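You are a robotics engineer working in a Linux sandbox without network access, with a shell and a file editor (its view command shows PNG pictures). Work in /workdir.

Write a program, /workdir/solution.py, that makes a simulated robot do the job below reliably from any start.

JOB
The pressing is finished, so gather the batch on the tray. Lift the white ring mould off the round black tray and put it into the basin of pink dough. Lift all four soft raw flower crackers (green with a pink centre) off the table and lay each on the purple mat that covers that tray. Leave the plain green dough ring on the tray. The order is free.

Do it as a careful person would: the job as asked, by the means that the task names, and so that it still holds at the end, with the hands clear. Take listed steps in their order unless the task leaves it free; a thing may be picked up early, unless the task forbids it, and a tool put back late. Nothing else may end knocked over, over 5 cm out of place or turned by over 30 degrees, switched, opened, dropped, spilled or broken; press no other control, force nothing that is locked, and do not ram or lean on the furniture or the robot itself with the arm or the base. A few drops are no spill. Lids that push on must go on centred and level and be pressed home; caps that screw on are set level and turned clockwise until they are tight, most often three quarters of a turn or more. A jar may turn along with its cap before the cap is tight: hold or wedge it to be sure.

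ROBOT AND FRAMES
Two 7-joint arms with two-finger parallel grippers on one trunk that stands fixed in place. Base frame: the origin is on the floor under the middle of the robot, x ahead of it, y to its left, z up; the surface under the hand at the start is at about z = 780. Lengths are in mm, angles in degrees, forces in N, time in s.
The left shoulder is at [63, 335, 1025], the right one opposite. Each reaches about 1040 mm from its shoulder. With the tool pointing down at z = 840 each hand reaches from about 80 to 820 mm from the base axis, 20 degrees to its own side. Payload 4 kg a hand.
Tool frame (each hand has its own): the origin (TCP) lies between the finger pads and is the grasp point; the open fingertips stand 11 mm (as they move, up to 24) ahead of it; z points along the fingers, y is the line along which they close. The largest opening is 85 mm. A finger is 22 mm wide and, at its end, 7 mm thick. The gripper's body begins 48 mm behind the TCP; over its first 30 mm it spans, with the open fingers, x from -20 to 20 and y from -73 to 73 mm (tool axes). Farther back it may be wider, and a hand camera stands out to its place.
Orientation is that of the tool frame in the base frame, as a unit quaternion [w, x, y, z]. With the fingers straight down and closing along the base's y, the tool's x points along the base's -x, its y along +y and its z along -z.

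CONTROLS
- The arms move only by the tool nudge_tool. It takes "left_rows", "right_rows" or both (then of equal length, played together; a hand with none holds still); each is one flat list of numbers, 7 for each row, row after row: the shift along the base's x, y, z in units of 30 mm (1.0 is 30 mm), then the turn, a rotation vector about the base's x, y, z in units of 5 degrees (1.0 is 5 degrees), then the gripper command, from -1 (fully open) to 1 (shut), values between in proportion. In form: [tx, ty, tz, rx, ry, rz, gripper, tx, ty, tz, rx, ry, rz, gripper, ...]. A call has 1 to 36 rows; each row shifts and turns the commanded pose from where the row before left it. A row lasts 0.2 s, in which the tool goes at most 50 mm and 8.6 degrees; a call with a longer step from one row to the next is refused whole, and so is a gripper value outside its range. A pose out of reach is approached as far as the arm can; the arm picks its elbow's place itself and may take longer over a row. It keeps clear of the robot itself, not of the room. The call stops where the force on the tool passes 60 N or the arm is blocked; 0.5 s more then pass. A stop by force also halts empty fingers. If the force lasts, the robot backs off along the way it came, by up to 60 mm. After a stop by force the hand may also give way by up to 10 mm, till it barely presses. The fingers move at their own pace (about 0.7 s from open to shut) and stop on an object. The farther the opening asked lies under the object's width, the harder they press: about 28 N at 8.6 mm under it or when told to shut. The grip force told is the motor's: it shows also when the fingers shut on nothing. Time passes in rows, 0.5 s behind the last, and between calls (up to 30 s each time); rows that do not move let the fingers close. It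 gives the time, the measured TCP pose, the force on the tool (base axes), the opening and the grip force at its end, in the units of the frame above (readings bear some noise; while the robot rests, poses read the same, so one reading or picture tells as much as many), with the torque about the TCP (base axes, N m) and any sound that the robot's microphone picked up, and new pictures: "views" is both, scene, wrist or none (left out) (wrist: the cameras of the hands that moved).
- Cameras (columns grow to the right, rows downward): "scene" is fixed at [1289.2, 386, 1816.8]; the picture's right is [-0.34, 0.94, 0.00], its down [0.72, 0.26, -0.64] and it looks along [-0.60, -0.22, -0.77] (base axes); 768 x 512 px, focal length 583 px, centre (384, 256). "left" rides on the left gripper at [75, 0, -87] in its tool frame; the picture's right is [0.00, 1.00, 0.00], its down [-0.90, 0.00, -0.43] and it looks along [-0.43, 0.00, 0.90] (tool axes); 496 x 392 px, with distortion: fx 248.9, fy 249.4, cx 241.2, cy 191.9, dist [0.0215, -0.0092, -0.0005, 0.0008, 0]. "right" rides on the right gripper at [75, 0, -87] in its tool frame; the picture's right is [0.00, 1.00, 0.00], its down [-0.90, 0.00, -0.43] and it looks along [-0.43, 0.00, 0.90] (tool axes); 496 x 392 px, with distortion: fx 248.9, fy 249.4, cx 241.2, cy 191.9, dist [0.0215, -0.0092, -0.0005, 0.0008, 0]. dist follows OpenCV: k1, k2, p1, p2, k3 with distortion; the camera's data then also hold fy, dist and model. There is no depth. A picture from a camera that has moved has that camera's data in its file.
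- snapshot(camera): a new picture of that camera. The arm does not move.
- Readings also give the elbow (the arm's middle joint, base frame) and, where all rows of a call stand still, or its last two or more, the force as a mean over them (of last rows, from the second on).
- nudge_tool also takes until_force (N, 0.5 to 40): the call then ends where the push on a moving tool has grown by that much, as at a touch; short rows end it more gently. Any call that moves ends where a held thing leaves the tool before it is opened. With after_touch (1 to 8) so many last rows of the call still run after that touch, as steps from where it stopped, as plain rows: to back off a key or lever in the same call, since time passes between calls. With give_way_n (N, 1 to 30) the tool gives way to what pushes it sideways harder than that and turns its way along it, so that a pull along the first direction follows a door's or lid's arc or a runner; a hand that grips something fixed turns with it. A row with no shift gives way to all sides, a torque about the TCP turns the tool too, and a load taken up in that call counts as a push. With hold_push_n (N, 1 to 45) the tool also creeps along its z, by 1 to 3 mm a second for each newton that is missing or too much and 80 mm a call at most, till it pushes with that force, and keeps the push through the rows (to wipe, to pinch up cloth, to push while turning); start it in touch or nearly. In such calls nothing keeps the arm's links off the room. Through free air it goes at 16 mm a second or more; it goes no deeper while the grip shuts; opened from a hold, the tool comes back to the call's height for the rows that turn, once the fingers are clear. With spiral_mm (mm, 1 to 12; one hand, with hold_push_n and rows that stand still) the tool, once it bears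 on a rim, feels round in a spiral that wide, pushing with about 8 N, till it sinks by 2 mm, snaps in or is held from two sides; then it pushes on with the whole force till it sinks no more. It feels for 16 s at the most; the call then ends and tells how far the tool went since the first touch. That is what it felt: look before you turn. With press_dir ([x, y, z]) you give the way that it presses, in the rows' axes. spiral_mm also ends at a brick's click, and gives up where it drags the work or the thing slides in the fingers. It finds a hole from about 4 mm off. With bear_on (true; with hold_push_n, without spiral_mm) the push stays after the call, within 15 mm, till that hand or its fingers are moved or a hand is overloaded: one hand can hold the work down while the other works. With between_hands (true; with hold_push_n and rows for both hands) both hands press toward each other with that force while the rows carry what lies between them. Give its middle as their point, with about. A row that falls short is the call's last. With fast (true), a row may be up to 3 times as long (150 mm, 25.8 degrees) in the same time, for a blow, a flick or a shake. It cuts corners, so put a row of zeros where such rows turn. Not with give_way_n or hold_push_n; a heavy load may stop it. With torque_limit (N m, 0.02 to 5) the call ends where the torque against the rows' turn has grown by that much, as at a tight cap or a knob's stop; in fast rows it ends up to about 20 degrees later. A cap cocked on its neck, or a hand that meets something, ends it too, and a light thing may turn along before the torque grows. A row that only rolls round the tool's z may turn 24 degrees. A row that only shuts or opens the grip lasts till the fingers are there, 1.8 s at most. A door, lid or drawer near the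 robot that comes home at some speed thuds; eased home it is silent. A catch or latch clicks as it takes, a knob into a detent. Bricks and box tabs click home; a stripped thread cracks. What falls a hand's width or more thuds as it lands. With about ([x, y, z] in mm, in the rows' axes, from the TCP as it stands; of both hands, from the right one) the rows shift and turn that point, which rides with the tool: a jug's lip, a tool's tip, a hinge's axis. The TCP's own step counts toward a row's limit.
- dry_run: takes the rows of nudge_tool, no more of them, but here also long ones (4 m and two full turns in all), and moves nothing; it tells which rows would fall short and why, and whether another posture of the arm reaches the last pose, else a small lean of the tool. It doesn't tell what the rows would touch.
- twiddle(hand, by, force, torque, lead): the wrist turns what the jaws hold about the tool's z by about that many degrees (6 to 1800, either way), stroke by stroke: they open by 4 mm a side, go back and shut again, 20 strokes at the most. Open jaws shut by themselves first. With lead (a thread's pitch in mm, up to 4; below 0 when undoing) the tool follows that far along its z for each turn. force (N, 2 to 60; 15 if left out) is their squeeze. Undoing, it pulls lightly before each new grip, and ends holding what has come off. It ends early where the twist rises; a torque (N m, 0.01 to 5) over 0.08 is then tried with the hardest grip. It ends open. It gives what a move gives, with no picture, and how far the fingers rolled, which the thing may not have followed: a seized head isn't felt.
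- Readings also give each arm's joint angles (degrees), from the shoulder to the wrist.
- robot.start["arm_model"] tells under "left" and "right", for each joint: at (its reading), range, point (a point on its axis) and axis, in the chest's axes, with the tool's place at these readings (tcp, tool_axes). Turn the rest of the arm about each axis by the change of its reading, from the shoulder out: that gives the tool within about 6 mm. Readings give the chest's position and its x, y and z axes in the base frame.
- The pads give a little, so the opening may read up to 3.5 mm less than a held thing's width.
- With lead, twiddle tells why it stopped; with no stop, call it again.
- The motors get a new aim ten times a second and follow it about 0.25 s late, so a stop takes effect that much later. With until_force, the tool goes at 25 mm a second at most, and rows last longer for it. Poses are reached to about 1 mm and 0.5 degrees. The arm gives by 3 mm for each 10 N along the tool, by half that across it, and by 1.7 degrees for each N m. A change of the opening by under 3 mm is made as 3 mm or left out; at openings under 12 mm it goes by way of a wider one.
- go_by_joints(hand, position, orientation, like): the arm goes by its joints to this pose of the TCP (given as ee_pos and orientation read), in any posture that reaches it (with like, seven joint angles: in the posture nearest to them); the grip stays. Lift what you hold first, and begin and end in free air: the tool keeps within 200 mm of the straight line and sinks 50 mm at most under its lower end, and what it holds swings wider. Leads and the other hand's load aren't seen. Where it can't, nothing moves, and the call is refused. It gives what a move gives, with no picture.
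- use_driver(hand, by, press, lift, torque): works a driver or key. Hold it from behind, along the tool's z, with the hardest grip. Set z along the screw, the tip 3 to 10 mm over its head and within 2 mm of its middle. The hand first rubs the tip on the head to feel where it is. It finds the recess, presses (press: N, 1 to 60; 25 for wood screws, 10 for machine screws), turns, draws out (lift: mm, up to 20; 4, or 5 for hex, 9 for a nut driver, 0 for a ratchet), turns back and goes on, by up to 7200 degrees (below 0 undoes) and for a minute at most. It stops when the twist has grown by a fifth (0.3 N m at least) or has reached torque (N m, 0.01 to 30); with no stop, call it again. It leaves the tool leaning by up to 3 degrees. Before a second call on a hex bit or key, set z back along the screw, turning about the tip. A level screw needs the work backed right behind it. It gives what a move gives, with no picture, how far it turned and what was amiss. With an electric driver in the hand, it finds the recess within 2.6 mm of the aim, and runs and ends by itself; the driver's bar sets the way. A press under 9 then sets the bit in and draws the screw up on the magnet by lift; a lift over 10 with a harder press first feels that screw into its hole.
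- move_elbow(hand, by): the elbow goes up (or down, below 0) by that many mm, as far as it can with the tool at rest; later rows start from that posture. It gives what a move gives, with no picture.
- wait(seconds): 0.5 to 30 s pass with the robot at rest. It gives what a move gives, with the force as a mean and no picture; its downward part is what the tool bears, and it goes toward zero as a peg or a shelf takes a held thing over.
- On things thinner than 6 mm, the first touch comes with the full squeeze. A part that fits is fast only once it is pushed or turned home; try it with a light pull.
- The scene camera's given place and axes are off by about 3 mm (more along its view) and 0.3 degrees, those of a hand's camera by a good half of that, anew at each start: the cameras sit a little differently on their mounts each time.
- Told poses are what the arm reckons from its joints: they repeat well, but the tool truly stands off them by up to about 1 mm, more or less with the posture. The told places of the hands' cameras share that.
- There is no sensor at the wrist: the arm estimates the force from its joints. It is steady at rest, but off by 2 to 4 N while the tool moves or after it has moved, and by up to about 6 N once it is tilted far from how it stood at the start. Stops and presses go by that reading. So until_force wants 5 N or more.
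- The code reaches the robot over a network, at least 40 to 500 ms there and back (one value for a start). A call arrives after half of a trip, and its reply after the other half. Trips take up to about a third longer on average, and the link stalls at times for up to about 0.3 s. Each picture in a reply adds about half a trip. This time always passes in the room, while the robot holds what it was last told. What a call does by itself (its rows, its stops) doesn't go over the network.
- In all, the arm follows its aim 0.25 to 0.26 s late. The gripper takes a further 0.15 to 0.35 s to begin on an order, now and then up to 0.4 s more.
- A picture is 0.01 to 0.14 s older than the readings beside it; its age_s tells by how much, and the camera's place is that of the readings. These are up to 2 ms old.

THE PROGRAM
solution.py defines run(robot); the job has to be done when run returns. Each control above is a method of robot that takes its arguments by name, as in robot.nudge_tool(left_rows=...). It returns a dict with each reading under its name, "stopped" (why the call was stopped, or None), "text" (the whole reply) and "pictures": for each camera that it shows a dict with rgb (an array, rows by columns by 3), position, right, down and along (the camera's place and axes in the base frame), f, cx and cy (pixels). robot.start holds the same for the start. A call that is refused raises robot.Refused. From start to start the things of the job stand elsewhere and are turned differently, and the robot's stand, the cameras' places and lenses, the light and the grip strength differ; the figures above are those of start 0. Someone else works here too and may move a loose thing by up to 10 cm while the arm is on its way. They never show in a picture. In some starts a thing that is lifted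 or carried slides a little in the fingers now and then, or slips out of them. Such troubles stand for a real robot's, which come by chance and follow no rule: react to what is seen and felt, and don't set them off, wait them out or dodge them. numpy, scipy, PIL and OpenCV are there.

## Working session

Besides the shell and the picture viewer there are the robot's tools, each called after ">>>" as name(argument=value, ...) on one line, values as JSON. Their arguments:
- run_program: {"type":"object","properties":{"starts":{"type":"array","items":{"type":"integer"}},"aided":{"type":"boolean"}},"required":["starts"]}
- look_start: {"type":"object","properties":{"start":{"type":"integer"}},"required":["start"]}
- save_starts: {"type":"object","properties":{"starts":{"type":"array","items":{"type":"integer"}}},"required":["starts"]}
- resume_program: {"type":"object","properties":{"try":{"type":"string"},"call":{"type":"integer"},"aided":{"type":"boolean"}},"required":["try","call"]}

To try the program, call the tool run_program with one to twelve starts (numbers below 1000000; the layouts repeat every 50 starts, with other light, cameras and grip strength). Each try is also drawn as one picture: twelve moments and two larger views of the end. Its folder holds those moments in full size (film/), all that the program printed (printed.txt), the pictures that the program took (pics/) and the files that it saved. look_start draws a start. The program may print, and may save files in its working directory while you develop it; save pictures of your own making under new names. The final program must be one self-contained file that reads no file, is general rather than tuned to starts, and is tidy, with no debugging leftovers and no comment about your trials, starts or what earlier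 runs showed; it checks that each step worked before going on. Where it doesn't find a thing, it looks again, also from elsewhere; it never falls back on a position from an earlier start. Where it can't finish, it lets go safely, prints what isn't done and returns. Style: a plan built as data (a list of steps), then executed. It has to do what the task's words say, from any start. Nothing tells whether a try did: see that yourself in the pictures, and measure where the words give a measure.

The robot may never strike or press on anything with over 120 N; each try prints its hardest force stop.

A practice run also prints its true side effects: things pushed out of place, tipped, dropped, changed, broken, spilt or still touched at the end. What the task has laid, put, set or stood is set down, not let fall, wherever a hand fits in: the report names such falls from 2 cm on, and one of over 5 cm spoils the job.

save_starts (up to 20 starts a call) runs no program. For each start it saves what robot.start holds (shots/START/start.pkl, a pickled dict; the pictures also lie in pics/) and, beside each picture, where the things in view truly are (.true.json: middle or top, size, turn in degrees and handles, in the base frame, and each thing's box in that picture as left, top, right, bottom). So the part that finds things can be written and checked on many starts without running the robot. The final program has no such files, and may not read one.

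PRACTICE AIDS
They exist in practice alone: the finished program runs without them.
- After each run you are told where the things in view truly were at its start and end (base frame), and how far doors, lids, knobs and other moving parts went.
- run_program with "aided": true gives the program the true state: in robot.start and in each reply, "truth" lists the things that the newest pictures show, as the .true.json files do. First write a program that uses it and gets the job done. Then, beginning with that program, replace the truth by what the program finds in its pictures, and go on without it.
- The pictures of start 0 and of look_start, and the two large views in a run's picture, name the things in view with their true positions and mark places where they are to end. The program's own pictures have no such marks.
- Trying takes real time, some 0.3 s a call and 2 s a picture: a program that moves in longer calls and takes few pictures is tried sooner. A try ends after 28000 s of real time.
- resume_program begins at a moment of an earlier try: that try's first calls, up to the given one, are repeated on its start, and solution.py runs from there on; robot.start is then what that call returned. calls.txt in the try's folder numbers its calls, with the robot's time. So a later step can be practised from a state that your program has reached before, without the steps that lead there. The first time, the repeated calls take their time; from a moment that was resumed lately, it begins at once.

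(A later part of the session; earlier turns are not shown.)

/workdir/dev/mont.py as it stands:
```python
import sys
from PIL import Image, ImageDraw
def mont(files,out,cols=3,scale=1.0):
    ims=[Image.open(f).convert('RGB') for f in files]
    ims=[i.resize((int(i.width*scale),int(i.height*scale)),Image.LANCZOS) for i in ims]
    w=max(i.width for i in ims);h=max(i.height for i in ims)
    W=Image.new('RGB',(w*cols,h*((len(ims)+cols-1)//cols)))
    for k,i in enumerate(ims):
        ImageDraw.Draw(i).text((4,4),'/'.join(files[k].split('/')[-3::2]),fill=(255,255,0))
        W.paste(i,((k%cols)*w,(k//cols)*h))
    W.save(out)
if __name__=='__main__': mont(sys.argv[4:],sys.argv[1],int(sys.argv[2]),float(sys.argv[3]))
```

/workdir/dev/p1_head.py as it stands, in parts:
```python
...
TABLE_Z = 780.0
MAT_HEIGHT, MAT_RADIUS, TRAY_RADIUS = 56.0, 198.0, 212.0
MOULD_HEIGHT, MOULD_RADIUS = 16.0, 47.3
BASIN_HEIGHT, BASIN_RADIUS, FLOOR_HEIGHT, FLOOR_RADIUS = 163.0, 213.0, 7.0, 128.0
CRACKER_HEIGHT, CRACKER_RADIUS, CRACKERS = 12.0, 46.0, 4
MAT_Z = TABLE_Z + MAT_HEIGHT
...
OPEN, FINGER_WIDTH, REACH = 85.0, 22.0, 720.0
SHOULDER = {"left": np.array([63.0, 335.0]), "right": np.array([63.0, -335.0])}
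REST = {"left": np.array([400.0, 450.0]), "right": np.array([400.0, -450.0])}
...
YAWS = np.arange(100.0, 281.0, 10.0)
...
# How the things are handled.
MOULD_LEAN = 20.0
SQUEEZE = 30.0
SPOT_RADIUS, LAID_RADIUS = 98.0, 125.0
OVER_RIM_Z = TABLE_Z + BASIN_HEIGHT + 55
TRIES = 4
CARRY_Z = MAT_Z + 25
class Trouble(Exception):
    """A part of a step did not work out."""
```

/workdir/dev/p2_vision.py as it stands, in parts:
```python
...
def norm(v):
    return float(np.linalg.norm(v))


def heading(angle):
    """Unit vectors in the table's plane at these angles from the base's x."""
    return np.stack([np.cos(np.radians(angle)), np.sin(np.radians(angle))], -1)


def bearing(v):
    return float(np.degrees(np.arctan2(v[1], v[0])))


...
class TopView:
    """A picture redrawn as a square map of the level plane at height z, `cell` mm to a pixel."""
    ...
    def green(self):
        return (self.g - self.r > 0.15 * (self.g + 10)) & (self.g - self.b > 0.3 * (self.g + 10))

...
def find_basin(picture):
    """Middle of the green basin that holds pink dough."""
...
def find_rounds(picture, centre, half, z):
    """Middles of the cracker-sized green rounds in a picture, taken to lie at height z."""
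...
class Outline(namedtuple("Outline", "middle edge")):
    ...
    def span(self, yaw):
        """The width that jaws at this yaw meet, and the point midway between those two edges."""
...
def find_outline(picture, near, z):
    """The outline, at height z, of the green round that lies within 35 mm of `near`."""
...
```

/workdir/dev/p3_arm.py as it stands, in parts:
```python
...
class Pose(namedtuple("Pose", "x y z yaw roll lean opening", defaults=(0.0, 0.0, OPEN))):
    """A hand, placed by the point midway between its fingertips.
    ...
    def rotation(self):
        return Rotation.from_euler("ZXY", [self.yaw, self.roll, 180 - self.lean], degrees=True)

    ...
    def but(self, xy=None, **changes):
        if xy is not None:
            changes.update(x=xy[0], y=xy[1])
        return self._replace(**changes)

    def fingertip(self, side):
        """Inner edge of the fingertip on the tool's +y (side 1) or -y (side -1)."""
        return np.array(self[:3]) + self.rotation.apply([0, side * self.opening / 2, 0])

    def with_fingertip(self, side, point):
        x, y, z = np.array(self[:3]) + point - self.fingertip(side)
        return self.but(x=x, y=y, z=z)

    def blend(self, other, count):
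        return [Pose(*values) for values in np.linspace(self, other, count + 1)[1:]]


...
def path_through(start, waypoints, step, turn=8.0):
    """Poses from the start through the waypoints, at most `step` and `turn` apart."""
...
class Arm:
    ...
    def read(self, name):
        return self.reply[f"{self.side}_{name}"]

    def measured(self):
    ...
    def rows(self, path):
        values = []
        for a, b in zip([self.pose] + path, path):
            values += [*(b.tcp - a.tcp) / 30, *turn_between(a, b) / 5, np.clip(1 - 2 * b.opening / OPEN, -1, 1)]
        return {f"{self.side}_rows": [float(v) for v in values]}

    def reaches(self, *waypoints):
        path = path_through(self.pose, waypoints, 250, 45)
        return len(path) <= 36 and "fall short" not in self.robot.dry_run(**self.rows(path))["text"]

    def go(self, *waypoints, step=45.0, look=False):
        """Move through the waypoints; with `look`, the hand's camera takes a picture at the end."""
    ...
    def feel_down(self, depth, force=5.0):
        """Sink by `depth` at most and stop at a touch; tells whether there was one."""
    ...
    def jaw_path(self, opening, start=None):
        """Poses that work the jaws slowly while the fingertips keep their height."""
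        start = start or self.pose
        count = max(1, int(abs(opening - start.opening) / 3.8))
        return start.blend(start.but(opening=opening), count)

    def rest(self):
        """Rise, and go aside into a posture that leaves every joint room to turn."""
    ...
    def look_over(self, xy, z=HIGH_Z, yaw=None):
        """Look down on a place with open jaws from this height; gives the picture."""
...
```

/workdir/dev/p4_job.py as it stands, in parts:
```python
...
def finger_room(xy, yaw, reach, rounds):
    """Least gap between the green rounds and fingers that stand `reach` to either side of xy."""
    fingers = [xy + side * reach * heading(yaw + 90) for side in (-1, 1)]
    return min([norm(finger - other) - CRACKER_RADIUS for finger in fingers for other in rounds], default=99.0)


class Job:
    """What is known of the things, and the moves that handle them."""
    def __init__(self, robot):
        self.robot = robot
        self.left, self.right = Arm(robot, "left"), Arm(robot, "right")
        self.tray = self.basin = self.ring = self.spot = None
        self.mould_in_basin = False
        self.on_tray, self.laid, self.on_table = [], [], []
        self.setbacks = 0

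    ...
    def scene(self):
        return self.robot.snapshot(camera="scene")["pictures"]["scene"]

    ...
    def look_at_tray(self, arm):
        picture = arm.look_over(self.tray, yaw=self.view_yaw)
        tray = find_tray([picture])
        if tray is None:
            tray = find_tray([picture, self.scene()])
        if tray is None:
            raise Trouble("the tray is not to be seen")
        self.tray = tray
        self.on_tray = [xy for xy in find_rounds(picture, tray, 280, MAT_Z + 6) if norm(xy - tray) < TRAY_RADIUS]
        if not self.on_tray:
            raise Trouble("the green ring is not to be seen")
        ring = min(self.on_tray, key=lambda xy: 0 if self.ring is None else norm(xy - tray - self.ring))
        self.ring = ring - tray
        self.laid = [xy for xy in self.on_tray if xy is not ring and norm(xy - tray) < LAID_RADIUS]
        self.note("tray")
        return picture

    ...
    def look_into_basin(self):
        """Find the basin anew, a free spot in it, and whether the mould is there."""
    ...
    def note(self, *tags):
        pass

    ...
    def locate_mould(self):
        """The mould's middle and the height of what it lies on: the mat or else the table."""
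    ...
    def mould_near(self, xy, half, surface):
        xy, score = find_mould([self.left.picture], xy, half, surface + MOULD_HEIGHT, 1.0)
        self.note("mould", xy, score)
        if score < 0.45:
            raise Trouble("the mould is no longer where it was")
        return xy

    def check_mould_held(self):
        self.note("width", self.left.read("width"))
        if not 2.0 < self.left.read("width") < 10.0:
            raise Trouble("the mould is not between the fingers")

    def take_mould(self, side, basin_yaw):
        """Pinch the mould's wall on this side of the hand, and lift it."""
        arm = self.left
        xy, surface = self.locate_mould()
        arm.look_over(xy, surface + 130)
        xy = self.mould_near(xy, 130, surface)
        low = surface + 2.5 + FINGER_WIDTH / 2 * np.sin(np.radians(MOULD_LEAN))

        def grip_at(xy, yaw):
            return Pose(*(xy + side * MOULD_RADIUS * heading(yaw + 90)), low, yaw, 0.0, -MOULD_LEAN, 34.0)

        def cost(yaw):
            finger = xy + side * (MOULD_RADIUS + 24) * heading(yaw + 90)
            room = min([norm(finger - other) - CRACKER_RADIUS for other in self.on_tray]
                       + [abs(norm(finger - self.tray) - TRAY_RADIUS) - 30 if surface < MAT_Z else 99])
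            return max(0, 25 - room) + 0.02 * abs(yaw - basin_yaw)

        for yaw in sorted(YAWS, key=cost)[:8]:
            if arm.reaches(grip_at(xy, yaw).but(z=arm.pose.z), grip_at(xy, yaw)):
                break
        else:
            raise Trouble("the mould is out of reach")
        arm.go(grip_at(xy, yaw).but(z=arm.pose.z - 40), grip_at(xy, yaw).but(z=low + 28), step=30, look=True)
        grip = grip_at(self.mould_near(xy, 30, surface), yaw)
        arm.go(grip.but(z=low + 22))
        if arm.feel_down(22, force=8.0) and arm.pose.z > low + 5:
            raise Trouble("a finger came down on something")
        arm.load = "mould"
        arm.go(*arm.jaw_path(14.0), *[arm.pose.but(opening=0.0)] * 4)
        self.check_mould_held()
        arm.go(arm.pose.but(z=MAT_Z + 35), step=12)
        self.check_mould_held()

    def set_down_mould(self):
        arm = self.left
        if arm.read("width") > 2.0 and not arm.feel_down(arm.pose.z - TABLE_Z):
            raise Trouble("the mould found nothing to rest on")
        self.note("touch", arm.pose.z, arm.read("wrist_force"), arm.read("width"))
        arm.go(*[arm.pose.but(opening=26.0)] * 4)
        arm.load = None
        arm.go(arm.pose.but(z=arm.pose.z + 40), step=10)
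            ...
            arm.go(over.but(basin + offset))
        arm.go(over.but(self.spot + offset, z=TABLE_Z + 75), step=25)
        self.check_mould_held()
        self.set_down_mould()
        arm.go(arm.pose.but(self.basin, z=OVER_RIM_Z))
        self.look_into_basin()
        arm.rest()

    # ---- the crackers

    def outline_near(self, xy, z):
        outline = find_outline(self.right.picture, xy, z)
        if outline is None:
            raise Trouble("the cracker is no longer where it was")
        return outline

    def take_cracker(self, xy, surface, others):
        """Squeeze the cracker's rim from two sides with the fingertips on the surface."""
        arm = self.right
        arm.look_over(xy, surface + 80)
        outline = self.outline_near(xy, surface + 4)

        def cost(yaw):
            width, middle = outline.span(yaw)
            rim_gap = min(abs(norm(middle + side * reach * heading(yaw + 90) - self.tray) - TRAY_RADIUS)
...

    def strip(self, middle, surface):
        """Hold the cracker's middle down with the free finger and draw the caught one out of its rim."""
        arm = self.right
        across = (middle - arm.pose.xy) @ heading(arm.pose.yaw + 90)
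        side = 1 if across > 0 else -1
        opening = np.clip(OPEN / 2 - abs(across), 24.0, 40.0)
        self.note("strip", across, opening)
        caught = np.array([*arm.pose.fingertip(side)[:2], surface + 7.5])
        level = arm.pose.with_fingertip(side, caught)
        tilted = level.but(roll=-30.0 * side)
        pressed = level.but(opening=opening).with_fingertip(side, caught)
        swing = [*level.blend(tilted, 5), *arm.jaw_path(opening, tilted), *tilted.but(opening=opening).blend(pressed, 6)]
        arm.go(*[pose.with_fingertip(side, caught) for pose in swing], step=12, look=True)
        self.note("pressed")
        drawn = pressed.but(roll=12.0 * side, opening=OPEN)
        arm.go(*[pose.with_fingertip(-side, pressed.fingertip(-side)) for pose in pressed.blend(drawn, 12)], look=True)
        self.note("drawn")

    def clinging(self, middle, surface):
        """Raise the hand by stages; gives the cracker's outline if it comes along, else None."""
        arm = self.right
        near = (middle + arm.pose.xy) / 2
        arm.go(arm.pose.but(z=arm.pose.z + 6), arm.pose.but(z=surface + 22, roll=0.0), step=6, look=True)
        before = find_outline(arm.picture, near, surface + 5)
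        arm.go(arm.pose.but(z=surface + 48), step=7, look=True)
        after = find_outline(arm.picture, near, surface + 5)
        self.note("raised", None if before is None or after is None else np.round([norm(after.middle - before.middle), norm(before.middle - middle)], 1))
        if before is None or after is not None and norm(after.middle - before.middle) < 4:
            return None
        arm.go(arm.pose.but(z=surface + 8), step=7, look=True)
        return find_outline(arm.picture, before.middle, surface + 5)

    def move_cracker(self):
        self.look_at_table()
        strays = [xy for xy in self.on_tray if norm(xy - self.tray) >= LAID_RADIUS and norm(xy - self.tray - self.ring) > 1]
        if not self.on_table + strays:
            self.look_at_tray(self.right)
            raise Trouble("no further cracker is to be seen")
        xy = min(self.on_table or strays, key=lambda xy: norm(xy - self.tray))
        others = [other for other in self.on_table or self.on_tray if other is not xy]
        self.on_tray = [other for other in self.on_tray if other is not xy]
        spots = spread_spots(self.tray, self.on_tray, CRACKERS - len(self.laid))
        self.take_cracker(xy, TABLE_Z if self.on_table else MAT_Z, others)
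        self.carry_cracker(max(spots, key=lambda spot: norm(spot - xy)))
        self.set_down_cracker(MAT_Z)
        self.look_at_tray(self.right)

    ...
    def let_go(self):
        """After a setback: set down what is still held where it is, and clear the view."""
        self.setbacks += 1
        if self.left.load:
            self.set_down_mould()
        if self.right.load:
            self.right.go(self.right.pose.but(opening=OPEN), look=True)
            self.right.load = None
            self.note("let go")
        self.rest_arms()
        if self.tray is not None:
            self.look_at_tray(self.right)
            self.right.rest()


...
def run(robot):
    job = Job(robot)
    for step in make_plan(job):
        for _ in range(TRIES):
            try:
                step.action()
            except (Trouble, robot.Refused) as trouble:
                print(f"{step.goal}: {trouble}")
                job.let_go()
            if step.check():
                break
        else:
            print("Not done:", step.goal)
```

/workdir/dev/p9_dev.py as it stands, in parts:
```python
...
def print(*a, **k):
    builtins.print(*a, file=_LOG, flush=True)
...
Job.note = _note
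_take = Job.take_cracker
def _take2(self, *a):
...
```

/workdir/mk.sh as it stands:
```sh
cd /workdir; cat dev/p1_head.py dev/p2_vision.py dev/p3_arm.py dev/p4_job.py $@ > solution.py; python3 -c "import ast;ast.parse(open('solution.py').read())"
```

View /workdir/runs/013_start3/film.png

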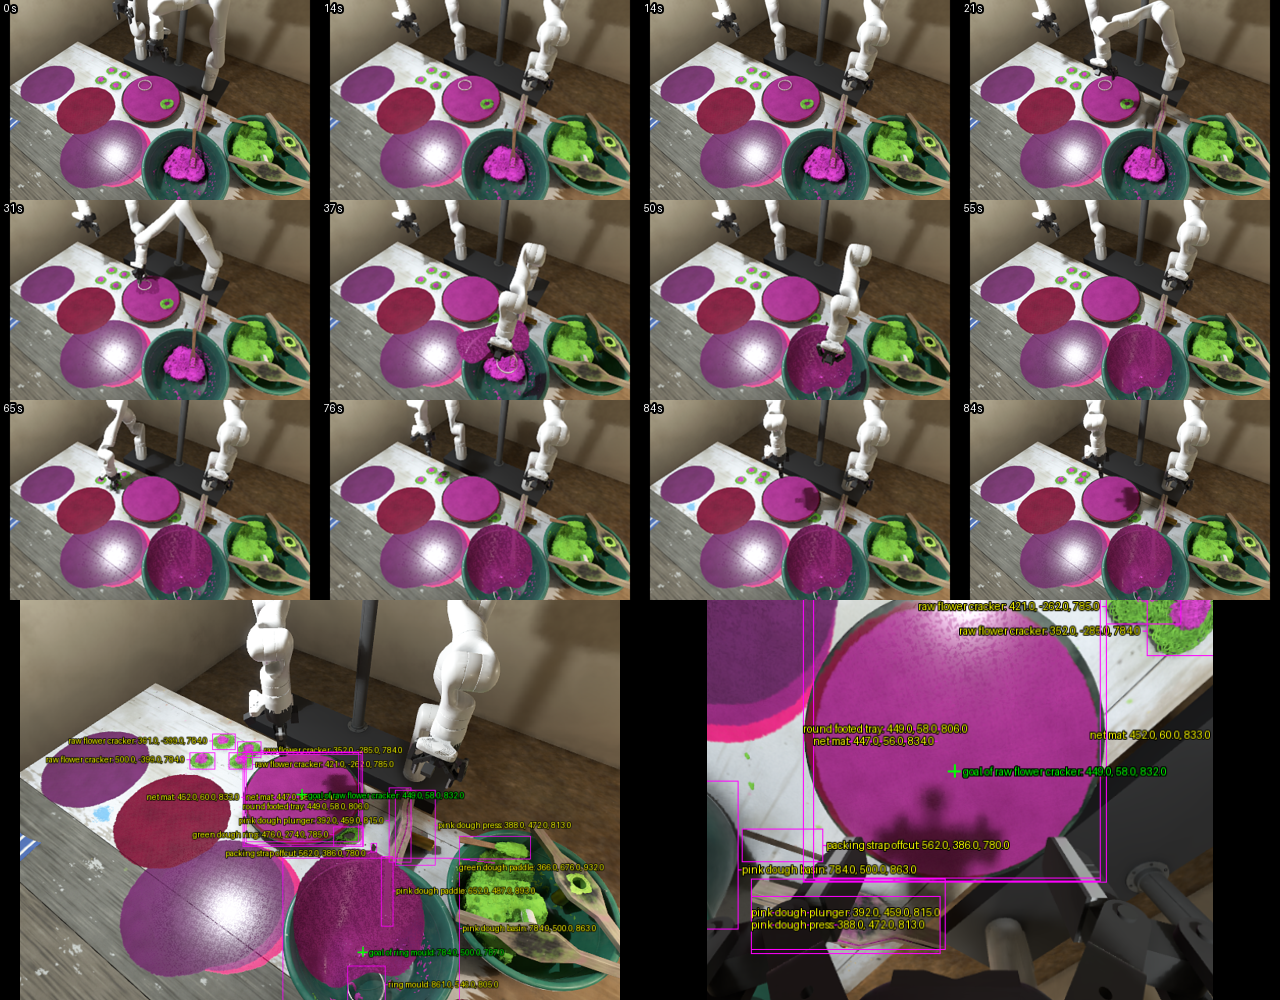

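```bash
cd /workdir && P=runs/013_start3/pics; Q=runs/013_start4/pics; python3 dev/mont.py v/a.png 4 0.8 $P/014_left.png $P/021_left.png $P/044_right.png $P/045_right.png $Q/021_left.png $Q/044_right.png $Q/045_right.png $Q/047_right.png; ls runs/013_start3/film
```

```text
00_0s.png
01_14s.png
02_14s.png
03_21s.png
04_31s.png
05_37s.png
06_50s.png
07_55s.png
08_65s.png
09_76s.png
10_84s.png
11_84s.png
```

View /workdir/v/a.png

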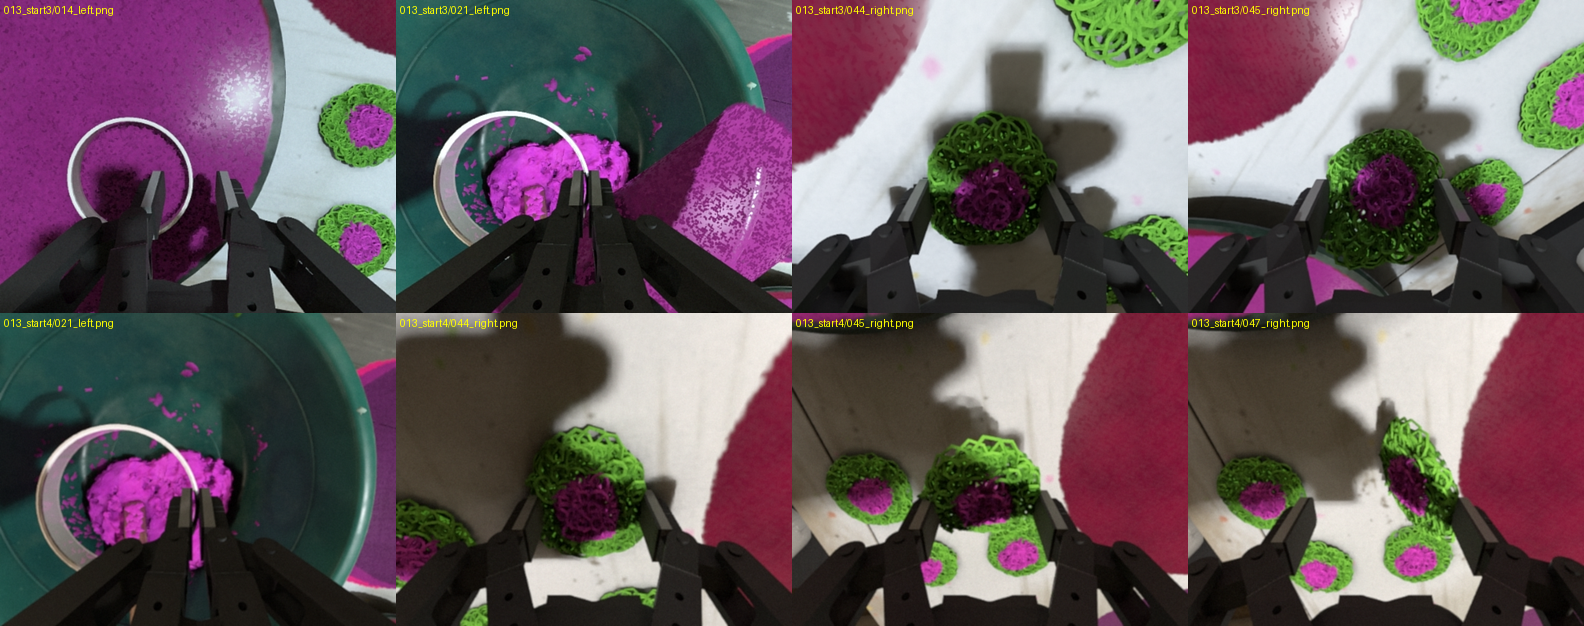

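```bash
cd /workdir && cat > dev/p8_exp.py <<'EOF'


def run(robot):
    arm = Arm(robot, "left")
    arm.pose = arm.pose.but(opening=34.0); arm.pose = arm.measured()
    base = arm.pose
    print("start", np.round(base, 1), arm.read("wrist_force"))
    def T():
        t = arm.reply["truth"]
        return [(np.round(x["centre"]).tolist(), x.get("top_z")) for x in t if x["name"] == "ring mould" or x["name"] == "net mat" and x["centre"][2] > 834.5]
    for dz in (4, 3, 2, 1, 0):
        g = base.but(z=base.z + dz)
        arm.go(g)
        arm.go(*arm.jaw_path(14.0), *[arm.pose.but(opening=0.0)] * 4)
        z = arm.measured().z
        arm.go(arm.pose.but(z=arm.pose.z + 30), step=10, look=True)
        print(dz, "corner %.1f" % (z - 3.76), arm.read("width"), T())
        arm.go(g.but(opening=0.0), step=6); arm.go(g, g, g)
    arm.go(g.but(z=g.z + 40), step=10); arm.go(*[arm.pose.but(opening=0.0)] * 6); print("empty", arm.read("width"), arm.read("gripper_force"))
EOF
sh mk.sh dev/p8_exp.py
```

```text
(no output)
```

>>> resume_program(try="013_start3", call=13, aided=true)

```text
start 3: the program crashed; ended at 51 s after 13 calls; force stops 0; side effects: none; picture: runs/014_start3/film.png
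truly, at the start (base frame, mm): ring mould middle [394.0, -36.0, 842.0], turned -111.0 degrees; pink dough basin middle [784.0, 500.0, 863.0], turned -90.0 degrees; raw flower cracker middle [352.0, -285.0, 784.0]; round tray top top [449.0, 58.0, 832.0], turned -90.0 degrees; raw flower cracker middle [361.0, -399.0, 784.0]; raw flower cracker middle [485.0, -256.0, 785.0]; raw flower cracker middle [500.0, -399.0, 784.0]; net mat middle [440.0, 53.0, 835.0], its own corners [[300.0, 193.0, 835.0], [302.0, -85.0, 835.0], [560.0, -101.0, 835.0], [579.0, 191.0, 835.0]], 100% lying open; net mat middle [448.0, 58.0, 834.0], its own corners [[318.0, 207.0, 834.0], [296.0, -74.0, 834.0], [578.0, -92.0, 834.0], [583.0, 204.0, 834.0]], 100% lying open; net mat middle [453.0, 62.0, 833.0], its own corners [[311.0, 208.0, 833.0], [320.0, -94.0, 833.0], [595.0, -84.0, 833.0], [585.0, 216.0, 833.0]], 100% lying open; round footed tray middle [449.0, 58.0, 806.0], turned -90.0 degrees; green dough ring middle [436.0, 192.0, 839.0]
truly, at the end (base frame, mm): ring mould middle [393.0, -38.0, 845.0], turned -110.0 degrees; pink dough basin middle [784.0, 500.0, 863.0], turned -90.0 degrees; raw flower cracker middle [352.0, -285.0, 784.0]; round tray top top [449.0, 58.0, 832.0], turned -90.0 degrees; raw flower cracker middle [361.0, -399.0, 784.0]; raw flower cracker middle [485.0, -256.0, 785.0]; raw flower cracker middle [500.0, -399.0, 784.0]; net mat middle [439.0, 52.0, 835.0], its own corners [[300.0, 192.0, 835.0], [301.0, -86.0, 835.0], [561.0, -102.0, 835.0], [579.0, 190.0, 835.0]], 100% lying open; net mat middle [448.0, 57.0, 834.0], its own corners [[318.0, 206.0, 834.0], [296.0, -75.0, 834.0], [578.0, -93.0, 834.0], [582.0, 203.0, 834.0]], 100% lying open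; net mat middle [453.0, 61.0, 833.0], its own corners [[310.0, 207.0, 833.0], [320.0, -95.0, 833.0], [595.0, -85.0, 833.0], [585.0, 215.0, 833.0]], 100% lying open; round footed tray middle [449.0, 58.0, 806.0], turned -90.0 degrees; green dough ring middle [436.0, 191.0, 839.0]; net mat middle [755.0, -290.0, 781.0], its own corners [[631.0, -125.0, 781.0], [619.0, -442.0, 781.0], [908.0, -426.0, 781.0], [891.0, -138.0, 784.0]], 100% lying open
start [ 404.5  -82.9  842.1 -170.     0.   -20.2   34. ] [-0.9, -0.8, 1.1]
4 corner 842.5 4.4 [([393.0, -37.0, 875.0], None), ([439.0, 52.0, 835.0], 835.0)]
3 corner 841.7 4.4 [([393.0, -37.0, 878.0], None), ([439.0, 52.0, 835.0], 835.0)]
Traceback (most recent call last):
  File "solution.py", line 793, in run
    arm.go(arm.pose.but(z=arm.pose.z + 30), step=10, look=True)
    ~~~~~~^^^^^^^^^^^^^^^^^^^^^^^^^^^^^^^^^^^^^^^^^^^^^^^^^^^^^
  File "solution.py", line 336, in go
    raise Trouble(self.reply["stopped"] or f"the {self.side} hand fell short of its goal")
<run_path>.Trouble: stopped in row 3 (left hand): the held thing left the tool; the commanded pose is now the measured one
```

```bash
cd /workdir && cat > dev/p8_exp.py <<'EOF'


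def run(robot):
    arm = Arm(robot, "left")
    arm.pose = arm.pose.but(opening=34.0); arm.pose = arm.measured()
    base = arm.pose
    def T():
        t = arm.reply["truth"]
        return [(np.round(x["centre"]).tolist(), x.get("top_z"), x.get("size")) for x in t if x["name"] == "ring mould" or x["name"] == "net mat" and x["centre"][2] > 834.5]
    print([x for x in robot.start["truth"] if x["name"] == "ring mould"])
    for dz in (2, 1, 3, 4, 3, 2, 0):
        g = base.but(z=base.z + dz)
        arm.go(g)
        t0 = T()[0][0]
        arm.go(*arm.jaw_path(14.0), *[arm.pose.but(opening=0.0)] * 4)
        z = arm.measured().z; t1 = T()[0][0]; w = arm.read("width")
        try: arm.go(arm.pose.but(z=arm.pose.z + 30), step=10, look=True)
        except Trouble as e: print(e)
        print(dz, "corner %.1f" % (z - 3.76), t0, t1, w, arm.read("width"), arm.read("gripper_force"), T())
        if arm.read("width") > 2: arm.go(g.but(opening=0.0), step=6)
        else: arm.go(*[g.but(z=g.z + 30)] * 4)
        arm.go(g, g, g, step=6)
EOF
sh mk.sh dev/p8_exp.py
```

```text
(no output)
```

>>> resume_program(try="013_start3", call=13, aided=true)

```text
start 3: the program ran to its end; ended at 88 s after 35 calls; force stops 0; side effects: none; picture: runs/015_start3/film.png
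truly, at the start (base frame, mm): ring mould middle [394.0, -36.0, 842.0], turned -111.0 degrees; pink dough basin middle [784.0, 500.0, 863.0], turned -90.0 degrees; raw flower cracker middle [352.0, -285.0, 784.0]; round tray top top [449.0, 58.0, 832.0], turned -90.0 degrees; raw flower cracker middle [361.0, -399.0, 784.0]; raw flower cracker middle [485.0, -256.0, 785.0]; raw flower cracker middle [500.0, -399.0, 784.0]; net mat middle [440.0, 53.0, 835.0], its own corners [[300.0, 193.0, 835.0], [302.0, -85.0, 835.0], [560.0, -101.0, 835.0], [579.0, 191.0, 835.0]], 100% lying open; net mat middle [448.0, 58.0, 834.0], its own corners [[318.0, 207.0, 834.0], [296.0, -74.0, 834.0], [578.0, -92.0, 834.0], [583.0, 204.0, 834.0]], 100% lying open; net mat middle [453.0, 62.0, 833.0], its own corners [[311.0, 208.0, 833.0], [320.0, -94.0, 833.0], [595.0, -84.0, 833.0], [585.0, 216.0, 833.0]], 100% lying open; round footed tray middle [449.0, 58.0, 806.0], turned -90.0 degrees; green dough ring middle [436.0, 192.0, 839.0]
truly, at the end (base frame, mm): ring mould middle [394.0, -37.0, 845.0], turned -108.0 degrees; pink dough basin middle [784.0, 500.0, 863.0], turned -90.0 degrees; raw flower cracker middle [352.0, -285.0, 784.0]; round tray top top [449.0, 58.0, 832.0], turned -90.0 degrees; raw flower cracker middle [361.0, -399.0, 784.0]; raw flower cracker middle [485.0, -256.0, 785.0]; raw flower cracker middle [500.0, -399.0, 784.0]; net mat middle [439.0, 50.0, 835.0], its own corners [[300.0, 191.0, 835.0], [300.0, -87.0, 835.0], [560.0, -104.0, 835.0], [579.0, 188.0, 835.0]], 100% lying open; net mat middle [447.0, 55.0, 834.0], its own corners [[318.0, 205.0, 834.0], [295.0, -77.0, 834.0], [577.0, -95.0, 834.0], [582.0, 201.0, 834.0]], 100% lying open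; round footed tray middle [449.0, 58.0, 806.0], turned -90.0 degrees; net mat middle [453.0, 60.0, 833.0], its own corners [[310.0, 206.0, 833.0], [320.0, -96.0, 833.0], [595.0, -86.0, 833.0], [584.0, 214.0, 833.0]], 100% lying open; green dough ring middle [436.0, 189.0, 839.0]; net mat middle [755.0, -290.0, 781.0], its own corners [[631.0, -125.0, 781.0], [619.0, -442.0, 781.0], [908.0, -426.0, 781.0], [891.0, -138.0, 784.0]], 100% lying open
[{'name': 'ring mould', 'centre': [394.0, -36.0, 842.0], 'size': [98.0, 96.0, 18.0], 'yaw': -111.0, 'tilt': 0, 'foot_top_z': [833.0, 851.0]}]
2 corner 840.8 [394.0, -37.0, 842.0] [394.0, -38.0, 844.0] 4.4 4.4 32.4 [([394.0, -38.0, 874.0], None, [98.0, 96.0, 18.0]), ([439.0, 50.0, 835.0], 835.0, None)]
1 corner 839.2 [395.0, -38.0, 845.0] [394.0, -38.0, 847.0] 4.4 4.4 31.8 [([393.0, -37.0, 877.0], None, [98.0, 96.0, 18.0]), ([439.0, 50.0, 835.0], 835.0, None)]
3 corner 841.7 [394.0, -37.0, 845.0] [394.0, -37.0, 847.0] 4.4 4.4 32.5 [([394.0, -37.0, 877.0], None, [98.0, 96.0, 18.0]), ([439.0, 50.0, 835.0], 835.0, None)]
4 corner 842.7 [394.0, -37.0, 845.0] [394.0, -37.0, 847.0] 4.4 4.4 32.4 [([394.0, -37.0, 877.0], None, [98.0, 96.0, 18.0]), ([439.0, 50.0, 835.0], 835.0, None)]
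3 corner 841.8 [394.0, -36.0, 845.0] [394.0, -37.0, 847.0] 4.4 4.4 32.0 [([394.0, -37.0, 877.0], None, [98.0, 96.0, 18.0]), ([439.0, 50.0, 835.0], 835.0, None)]
2 corner 840.5 [394.0, -36.0, 845.0] [394.0, -37.0, 847.0] 4.8 4.8 32.6 [([394.0, -37.0, 878.0], None, [98.0, 96.0, 18.0]), ([439.0, 50.0, 835.0], 835.0, None)]
0 corner 838.8 [394.0, -37.0, 845.0] [394.0, -37.0, 847.0] 4.8 4.8 33.0 [([394.0, -37.0, 877.0], None, [98.0, 96.0, 18.0]), ([439.0, 50.0, 835.0], 835.0, None)]
```

```bash
cd /workdir && cat > /tmp/patch.py <<'EOF'
import re
def sub(s, a, b):
    assert s.count(a) == 1, (s.count(a), a)
    return s.replace(a, b)
def between(s, a, b, new):
    i = s.index(a); j = s.index(b, i)
    return s[:i] + new + s[j:]

s = open('dev/p1_head.py').read()
s = sub(s, 'MOULD_LEAN = 20.0\nSQUEEZE = 30.0\n', 'SQUEEZE, STRIP_ROLL = 29.0, 20.0\n')
s = sub(s, '98.0, 125.0', '90.0, 120.0')
s = sub(s, 'CRACKER_HEIGHT, CRACKER_RADIUS, CRACKERS = 12.0, 46.0, 4', 'CRACKER_HEIGHT, CRACKER_RADIUS, CRACKERS = 6.0, 46.0, 4')
s = sub(s, 'SHOULDER = {"left": np.array([63.0, 335.0]), "right": np.array([63.0, -335.0])}', 'SHOULDER = {"left": np.array([60.0, 330.0]), "right": np.array([60.0, -330.0])}\nSHOULDER_Z, HAND_LENGTH, WRIST_RANGE = 1025.0, 310.0, (250.0, 722.0)')
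open('dev/p1_head.py','w').write(s)

s = open('dev/p3_arm.py').read()
s = sub(s, '''    def reaches(self, *waypoints):
        path = path_through(self.pose, waypoints, 250, 45)
        return len(path) <= 36 and "fall short" not in self.robot.dry_run(**self.rows(path))["text"]
''', '''    def in_range(self, *poses):
        """Whether these poses leave the elbow neither stretched nor folded to its end."""
        wrists = [pose.tcp - pose.rotation.apply([0, 0, HAND_LENGTH]) for pose in poses]
        return all(WRIST_RANGE[0] < norm(wrist - [*SHOULDER[self.side], SHOULDER_Z]) < WRIST_RANGE[1] for wrist in wrists)

    def reaches(self, *waypoints):
        path = path_through(self.pose, waypoints, 250, 45)
        return self.in_range(*waypoints[1:]) and "fall short" not in self.robot.dry_run(**self.rows(path))["text"]
''')
open('dev/p3_arm.py','w').write(s)

s = open('dev/p4_job.py').read()
s = sub(s, '''        self.tray = tray
        self.on_tray = [xy for xy in find_rounds(picture, tray, 280, MAT_Z + 6) if norm(xy - tray) < TRAY_RADIUS]
''', '''        tray = self.tray = tray if norm(tray - self.tray) > 18 else self.tray
        self.on_tray = [xy for xy in find_rounds(picture, tray, 280, MAT_Z + CRACKER_HEIGHT) if norm(xy - tray) < TRAY_RADIUS]
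''')
s = between(s, '    def take_mould(', '    # ---- the crackers', '''    def take_mould(self, side, basin_yaw):
        """Pinch the mould's wall on this side of the hand, well above the mat, and lift it."""
        arm = self.left
        xy, surface = self.locate_mould()
        arm.look_over(xy, surface + 130)
        xy = self.mould_near(xy, 130, surface)
        low = surface + 8.5

        def grip_at(xy, yaw):
            return Pose(*(xy + side * MOULD_RADIUS * heading(yaw + 90)), low, yaw, lean=-12.0, opening=34.0)

        def cost(yaw):
            finger = xy + side * (MOULD_RADIUS + 24) * heading(yaw + 90)
            room = min([norm(finger - other) - CRACKER_RADIUS for other in self.on_tray]
                       + [norm(finger - self.tray) - TRAY_RADIUS - 30 if surface < MAT_Z else 99])
            return max(0, 25 - room) + 0.02 * abs(yaw - basin_yaw)

        for yaw in sorted(YAWS, key=cost):
            if arm.reaches(grip_at(xy, yaw).but(z=surface + 90), grip_at(xy, yaw)):
                break
        else:
            raise Trouble("the mould is out of reach")
        arm.go(grip_at(xy, yaw).but(z=surface + 90), grip_at(xy, yaw).but(z=low + 26), step=30, look=True)
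        grip = grip_at(self.mould_near(xy, 30, surface), yaw)
        arm.go(grip.but(z=low + 18))
        if arm.feel_down(18, force=8.0):
            raise Trouble("a finger came down on something")
        arm.load = "mould"
        arm.go(*arm.jaw_path(14.0), *[arm.pose.but(opening=0.0)] * 4)
        self.check_mould_held()
        arm.go(arm.pose.but(z=MAT_Z + 40), step=12, look=True)
        self.check_mould_held()

    def set_down_mould(self):
        arm = self.left
        if arm.read("width") > 2.0 and not arm.feel_down(arm.pose.z - TABLE_Z):
            raise Trouble("the mould found nothing to rest on")
        self.note("touch", arm.pose.z, arm.read("wrist_force"), arm.read("width"))
        arm.go(*[arm.pose.but(opening=26.0)] * 4)
        arm.load = None
        arm.go(arm.pose.but(z=arm.pose.z + 40), step=10)

    def move_mould(self):
        arm = self.left
        self.look_into_basin()
        if self.mould_in_basin:
            return
        yaw = arm.pose.yaw
        side = 1 if (self.basin - self.spot) @ heading(yaw + 90) > 0 else -1
        offset = side * MOULD_RADIUS * heading(yaw + 90)
        seen_at = find_basin(self.scene())
        self.take_mould(side, yaw)
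        for lean in (12.0, 16.0, 20.0, 25.0, 30.0):
            over = Pose(*(self.basin + offset), OVER_RIM_Z, yaw, lean=-lean, opening=0.0)
            inside = over.but(self.spot + offset, z=TABLE_Z + 75)
            if arm.in_range(over, inside):
                break
        else:
            raise Trouble("the basin is out of reach")
        towards = (arm.pose.xy - self.basin) / norm(arm.pose.xy - self.basin)
        arm.go(over.but(self.basin + towards * (BASIN_RADIUS + 110), lean=arm.pose.lean), over, step=40)
        self.check_mould_held()
        now_at = find_basin(self.scene())
        self.note("over", lean, seen_at, now_at)
        if seen_at is not None and now_at is not None and norm(now_at - seen_at) > 25:
            self.basin, inside = self.basin + now_at - seen_at, inside.but(inside.xy + now_at - seen_at)
            arm.go(over.but(self.basin + offset))
        arm.go(inside, step=25)
        self.check_mould_held()
        self.set_down_mould()
        arm.go(arm.pose.but(self.basin, z=OVER_RIM_Z))
        self.look_into_basin()
        arm.rest()

''')
s = between(s, '    def take_cracker(', '    def strip(', '''    def push_out(self, xy):
        """Slide a cracker that lies too close to the shoulder for an upright hand away from it."""
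        arm = self.right
        out = bearing(xy - SHOULDER["right"])
        behind = Pose(*(xy - heading(out) * (CRACKER_RADIUS + 17)), TABLE_Z + 14, out + 180, lean=22.0, opening=30.0)
        route = [behind.but(xy, z=arm.pose.z), behind.but(z=TABLE_Z + 35), behind]
        if not arm.reaches(*route):
            raise Trouble("the cracker is out of reach")
        arm.go(*route, step=20)
        if not arm.feel_down(16):
            raise Trouble("the fingers did not find the table")
        self.note("push", arm.pose.z, xy)
        low = arm.pose.but(z=arm.pose.z + 0.8)
        end = low.but(SHOULDER["right"] + heading(out) * (WRIST_RANGE[0] - 25))
        arm.go(low, end, end.but(end.xy - 8 * heading(out)), end.but(end.xy - 8 * heading(out), z=TABLE_Z + 30), step=6, look=True)
        self.note("pushed")
        return end.xy + heading(out) * CRACKER_RADIUS

    def choose_grip(self, outline, surface, others):
        """The best yaw for the jaws and the side of the finger that comes down first, if any is in reach."""
        arm = self.right

        def cost(grip):
            yaw, side = grip
            width, middle = outline.span(yaw)
            across = heading(yaw + 90)
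            rim_gap = min(abs(norm(middle + reach * across - self.tray) - TRAY_RADIUS) for reach in (-75, -45, 45, 75))
            return (width + max(0, 8 - finger_room(middle + 4 * side * across, yaw, 50, others))
                    + 3 * max(0, 25 - rim_gap) + 0.005 * abs(yaw - arm.pose.yaw))

        grips = sorted(((yaw, side) for yaw in YAWS for side in (1, -1)), key=cost)
        for yaw, side in grips:
            low = Pose(*outline.middle, surface, yaw)
            if cost((yaw, side)) < cost(grips[0]) + 2 and arm.reaches(low.but(z=arm.pose.z), low.but(roll=-4.0 * side), low):
                return yaw, side
        return None

    def take_cracker(self, xy, surface, others):
        """Squeeze the cracker's rim from two sides with the fingertips on the surface."""
        arm = self.right
        arm.look_over(xy, surface + 80)
        outline = self.outline_near(xy, surface)
        choice = self.choose_grip(outline, surface, others)
        if choice is None and surface == TABLE_Z and norm(outline.middle - SHOULDER["right"]) < WRIST_RANGE[0] + 20:
            xy = self.push_out(outline.middle)
            arm.look_over(xy, surface + 80)
            outline = self.outline_near(xy, surface)
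            choice = self.choose_grip(outline, surface, others)
        if choice is None:
            raise Trouble("the cracker is out of reach")
        yaw, side = choice
        low = Pose(*outline.middle, surface + 25, yaw)
        arm.go(low.but(z=arm.pose.z), low, step=20, look=True)
        width, middle = self.outline_near(outline.middle, surface).span(yaw)
        across = heading(yaw + 90)
        tilted = low.but(roll=-4.0 * side)
        arm.go(tilted.with_fingertip(side, [*(middle + side * across * (width / 2 + 3)), surface + 9]))
        touched = arm.feel_down(14)
        felt = arm.pose.fingertip(side)[2] - 0.5
        self.note("felt", side, felt, width, yaw, arm.read("joint angles"))
        if not touched or abs(felt - surface) > 3:
            raise Trouble("the finger did not come down on the bare surface")
        rim = [*(middle + side * across * (width / 2 - 4)), felt + 0.3]
        level = low.with_fingertip(side, rim).but(z=felt - (0.8 if surface < MAT_Z else -0.3))
        grip = level.but(middle, opening=width - SQUEEZE)
        arm.load, self.origin = "cracker", (middle, surface)
        arm.go(tilted.with_fingertip(side, rim), *tilted.with_fingertip(side, rim).blend(level, 3), step=3)
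        arm.go(*level.blend(grip, len(arm.jaw_path(grip.opening))))
        self.note("shut")

    def fingers_on_dough(self):
        """The sides, 1 or -1, of those fingers whose tips are seen to have green dough against them."""
        pose = self.right.pose
        view = TopView(self.right.picture, pose.xy, 60, pose.z + 1, 1.0, blur=1.0)
        along, across = ((view.xy - pose.xy) @ heading([pose.yaw, pose.yaw + 90]).T).transpose(2, 0, 1)
        shares = {side: view.green[(np.abs(along) < 13) & (np.abs(side * across - pose.opening / 2 + 5) < 3.5)].mean() for side in (-1, 1)}
        self.note("fingers", shares[-1], shares[1])
        return [side for side in (-1, 1) if shares[side] > 0.3]

    def carry_cracker(self, spot):
        arm = self.right
        peeled, lifted = arm.pose.but(z=arm.pose.z + 18), arm.pose.but(z=CARRY_Z)

        def cost(yaw):
            room_to_strip = arm.in_range(*[Pose(*spot, MAT_Z, yaw, roll) for roll in (-STRIP_ROLL - 3, STRIP_ROLL + 3)])
            return max(0, 25 - finger_room(spot, yaw, 70, self.on_tray)) + 0.1 * abs(yaw - lifted.yaw) + 99 * (not room_to_strip)

        for path in (path_through(arm.pose, [peeled], 6) + path_through(peeled, [lifted], 16),
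                     [lifted.but(spot, yaw=min(YAWS, key=cost))]):
            arm.go(*path, step=35, look=True)
            if len(self.fingers_on_dough()) < 2:
                raise Trouble("the cracker slipped")

    def set_down_cracker(self, surface):
        """Lower the cracker, open, and free the finger that the raw dough clings to."""
        arm = self.right
        arm.feel_down(arm.pose.z - surface - 2.5, force=7.0)
        self.note("down")
        arm.go(*arm.jaw_path(OPEN), look=True)
        self.note("open")
        outline = self.outline_near(arm.pose.xy, surface)
        for _ in range(TRIES):
            self.strip(outline.middle, surface)
            outline = self.clinging(outline.middle, surface)
            if outline is None:
                arm.load = None
                return
        raise Trouble("the cracker will not come off the finger")

''')
s = between(s, '    def strip(', '    def move_cracker(', '''    def strip(self, middle, surface):
        """Hold the cracker's middle down with the free finger and draw the caught one out of its rim."""
        arm = self.right
        across = (middle - arm.pose.xy) @ heading(arm.pose.yaw + 90)
        side = 1 if across > 0 else -1
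        opening = np.clip(OPEN / 2 - abs(across), 24.0, 40.0)
        self.note("strip", across, opening)
        caught = np.array([*arm.pose.fingertip(side)[:2], surface + 12])
        level = arm.pose.with_fingertip(side, caught)
        tilted = level.but(roll=-STRIP_ROLL * side)
        swing = [pose.with_fingertip(side, caught) for pose in level.blend(tilted, 4) + arm.jaw_path(opening, tilted)]
        pressed = level.but(opening=opening).with_fingertip(side, caught).but(z=surface + 7.5)
        arm.go(*swing, *swing[-1].blend(pressed, 6), step=12, look=True)
        self.note("pressed")
        drawn = pressed.but(roll=12.0 * side, opening=OPEN)
        arm.go(*[pose.with_fingertip(-side, pressed.fingertip(-side)) for pose in pressed.blend(drawn, 12)], look=True)
        self.note("drawn")

    def clinging(self, middle, surface):
        """Raise the hand by stages; gives the cracker's outline if it comes along, else None."""
        arm = self.right
        near, z = (middle + arm.pose.xy) / 2, surface + CRACKER_HEIGHT
        arm.go(arm.pose.but(z=arm.pose.z + 6), arm.pose.but(z=surface + 22, roll=0.0), step=6, look=True)
        before = find_outline(arm.picture, near, z)
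        arm.go(arm.pose.but(z=surface + 48), step=7, look=True)
        after = find_outline(arm.picture, near, z)
        self.note("raised", None if before is None or after is None else np.round([norm(after.middle - before.middle), norm(before.middle - middle)], 1))
        if before is None or after is not None and norm(after.middle - before.middle) < 4:
            return None
        arm.go(arm.pose.but(z=surface + 8), step=7, look=True)
        return find_outline(arm.picture, before.middle, z) or before

    def give_up_cracker(self):
        """After a slip: if the cracker still hangs on, lay it flat on the mat or where it came from."""
        arm = self.right
        arm.go(arm.pose, look=True)
        if self.fingers_on_dough():
            xy, surface = (arm.pose.xy, MAT_Z) if norm(arm.pose.xy - self.tray) < LAID_RADIUS else self.origin
            arm.go(arm.pose.but(xy), step=25, look=True)
            sides = self.fingers_on_dough()
            if sides:
                trail = 0.5 * (arm.pose.z - surface - 15) * sum(sides) * heading(arm.pose.yaw + 90)
                arm.go(arm.pose.but(xy + trail, z=min(arm.pose.z, surface + 20)), step=8)
                self.set_down_cracker(surface)
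        arm.load = None

''')
s = sub(s, '''    def outline_near(self, xy, z):
        outline = find_outline(self.right.picture, xy, z)''', '''    def outline_near(self, xy, surface):
        outline = find_outline(self.right.picture, xy, surface + CRACKER_HEIGHT)''')
s = sub(s, 'xy = min(self.on_table or strays, key=lambda xy: norm(xy - self.tray))', 'xy = min(self.on_table or strays, key=lambda xy: (norm(xy - SHOULDER["right"]) < WRIST_RANGE[0] + 20, norm(xy - self.tray)))')
s = sub(s, '''            self.right.go(self.right.pose.but(opening=OPEN), look=True)
            self.right.load = None
            self.note("let go")
''', '''            self.give_up_cracker()
''')
s = sub(s, 'self.ring = self.spot = None', 'self.ring = self.spot = self.origin = None')
s = sub(s, '''        for _ in range(TRIES):
            try:
                step.action()
            except (Trouble, robot.Refused) as trouble:
                print(f"{step.goal}: {trouble}")
                job.let_go()
            if step.check():
                break
        else:
            print("Not done:", step.goal)
''', '''        for _ in range(TRIES):
            try:
                step.action()
            except (Trouble, robot.Refused) as trouble:
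                print(f"{step.goal}: {trouble}")
                job.let_go()
            if step.check():
                break
        else:
            print("Not done:", step.goal)
            return
''')
open('dev/p4_job.py','w').write(s)
s = open('dev/p9_dev.py').read()
s = s[:s.index('_take = Job.take_cracker')]
open('dev/p9_dev.py','w').write(s)
EOF
python3 /tmp/patch.py && sh mk.sh dev/p9_dev.py
```

```text
(no output)
```

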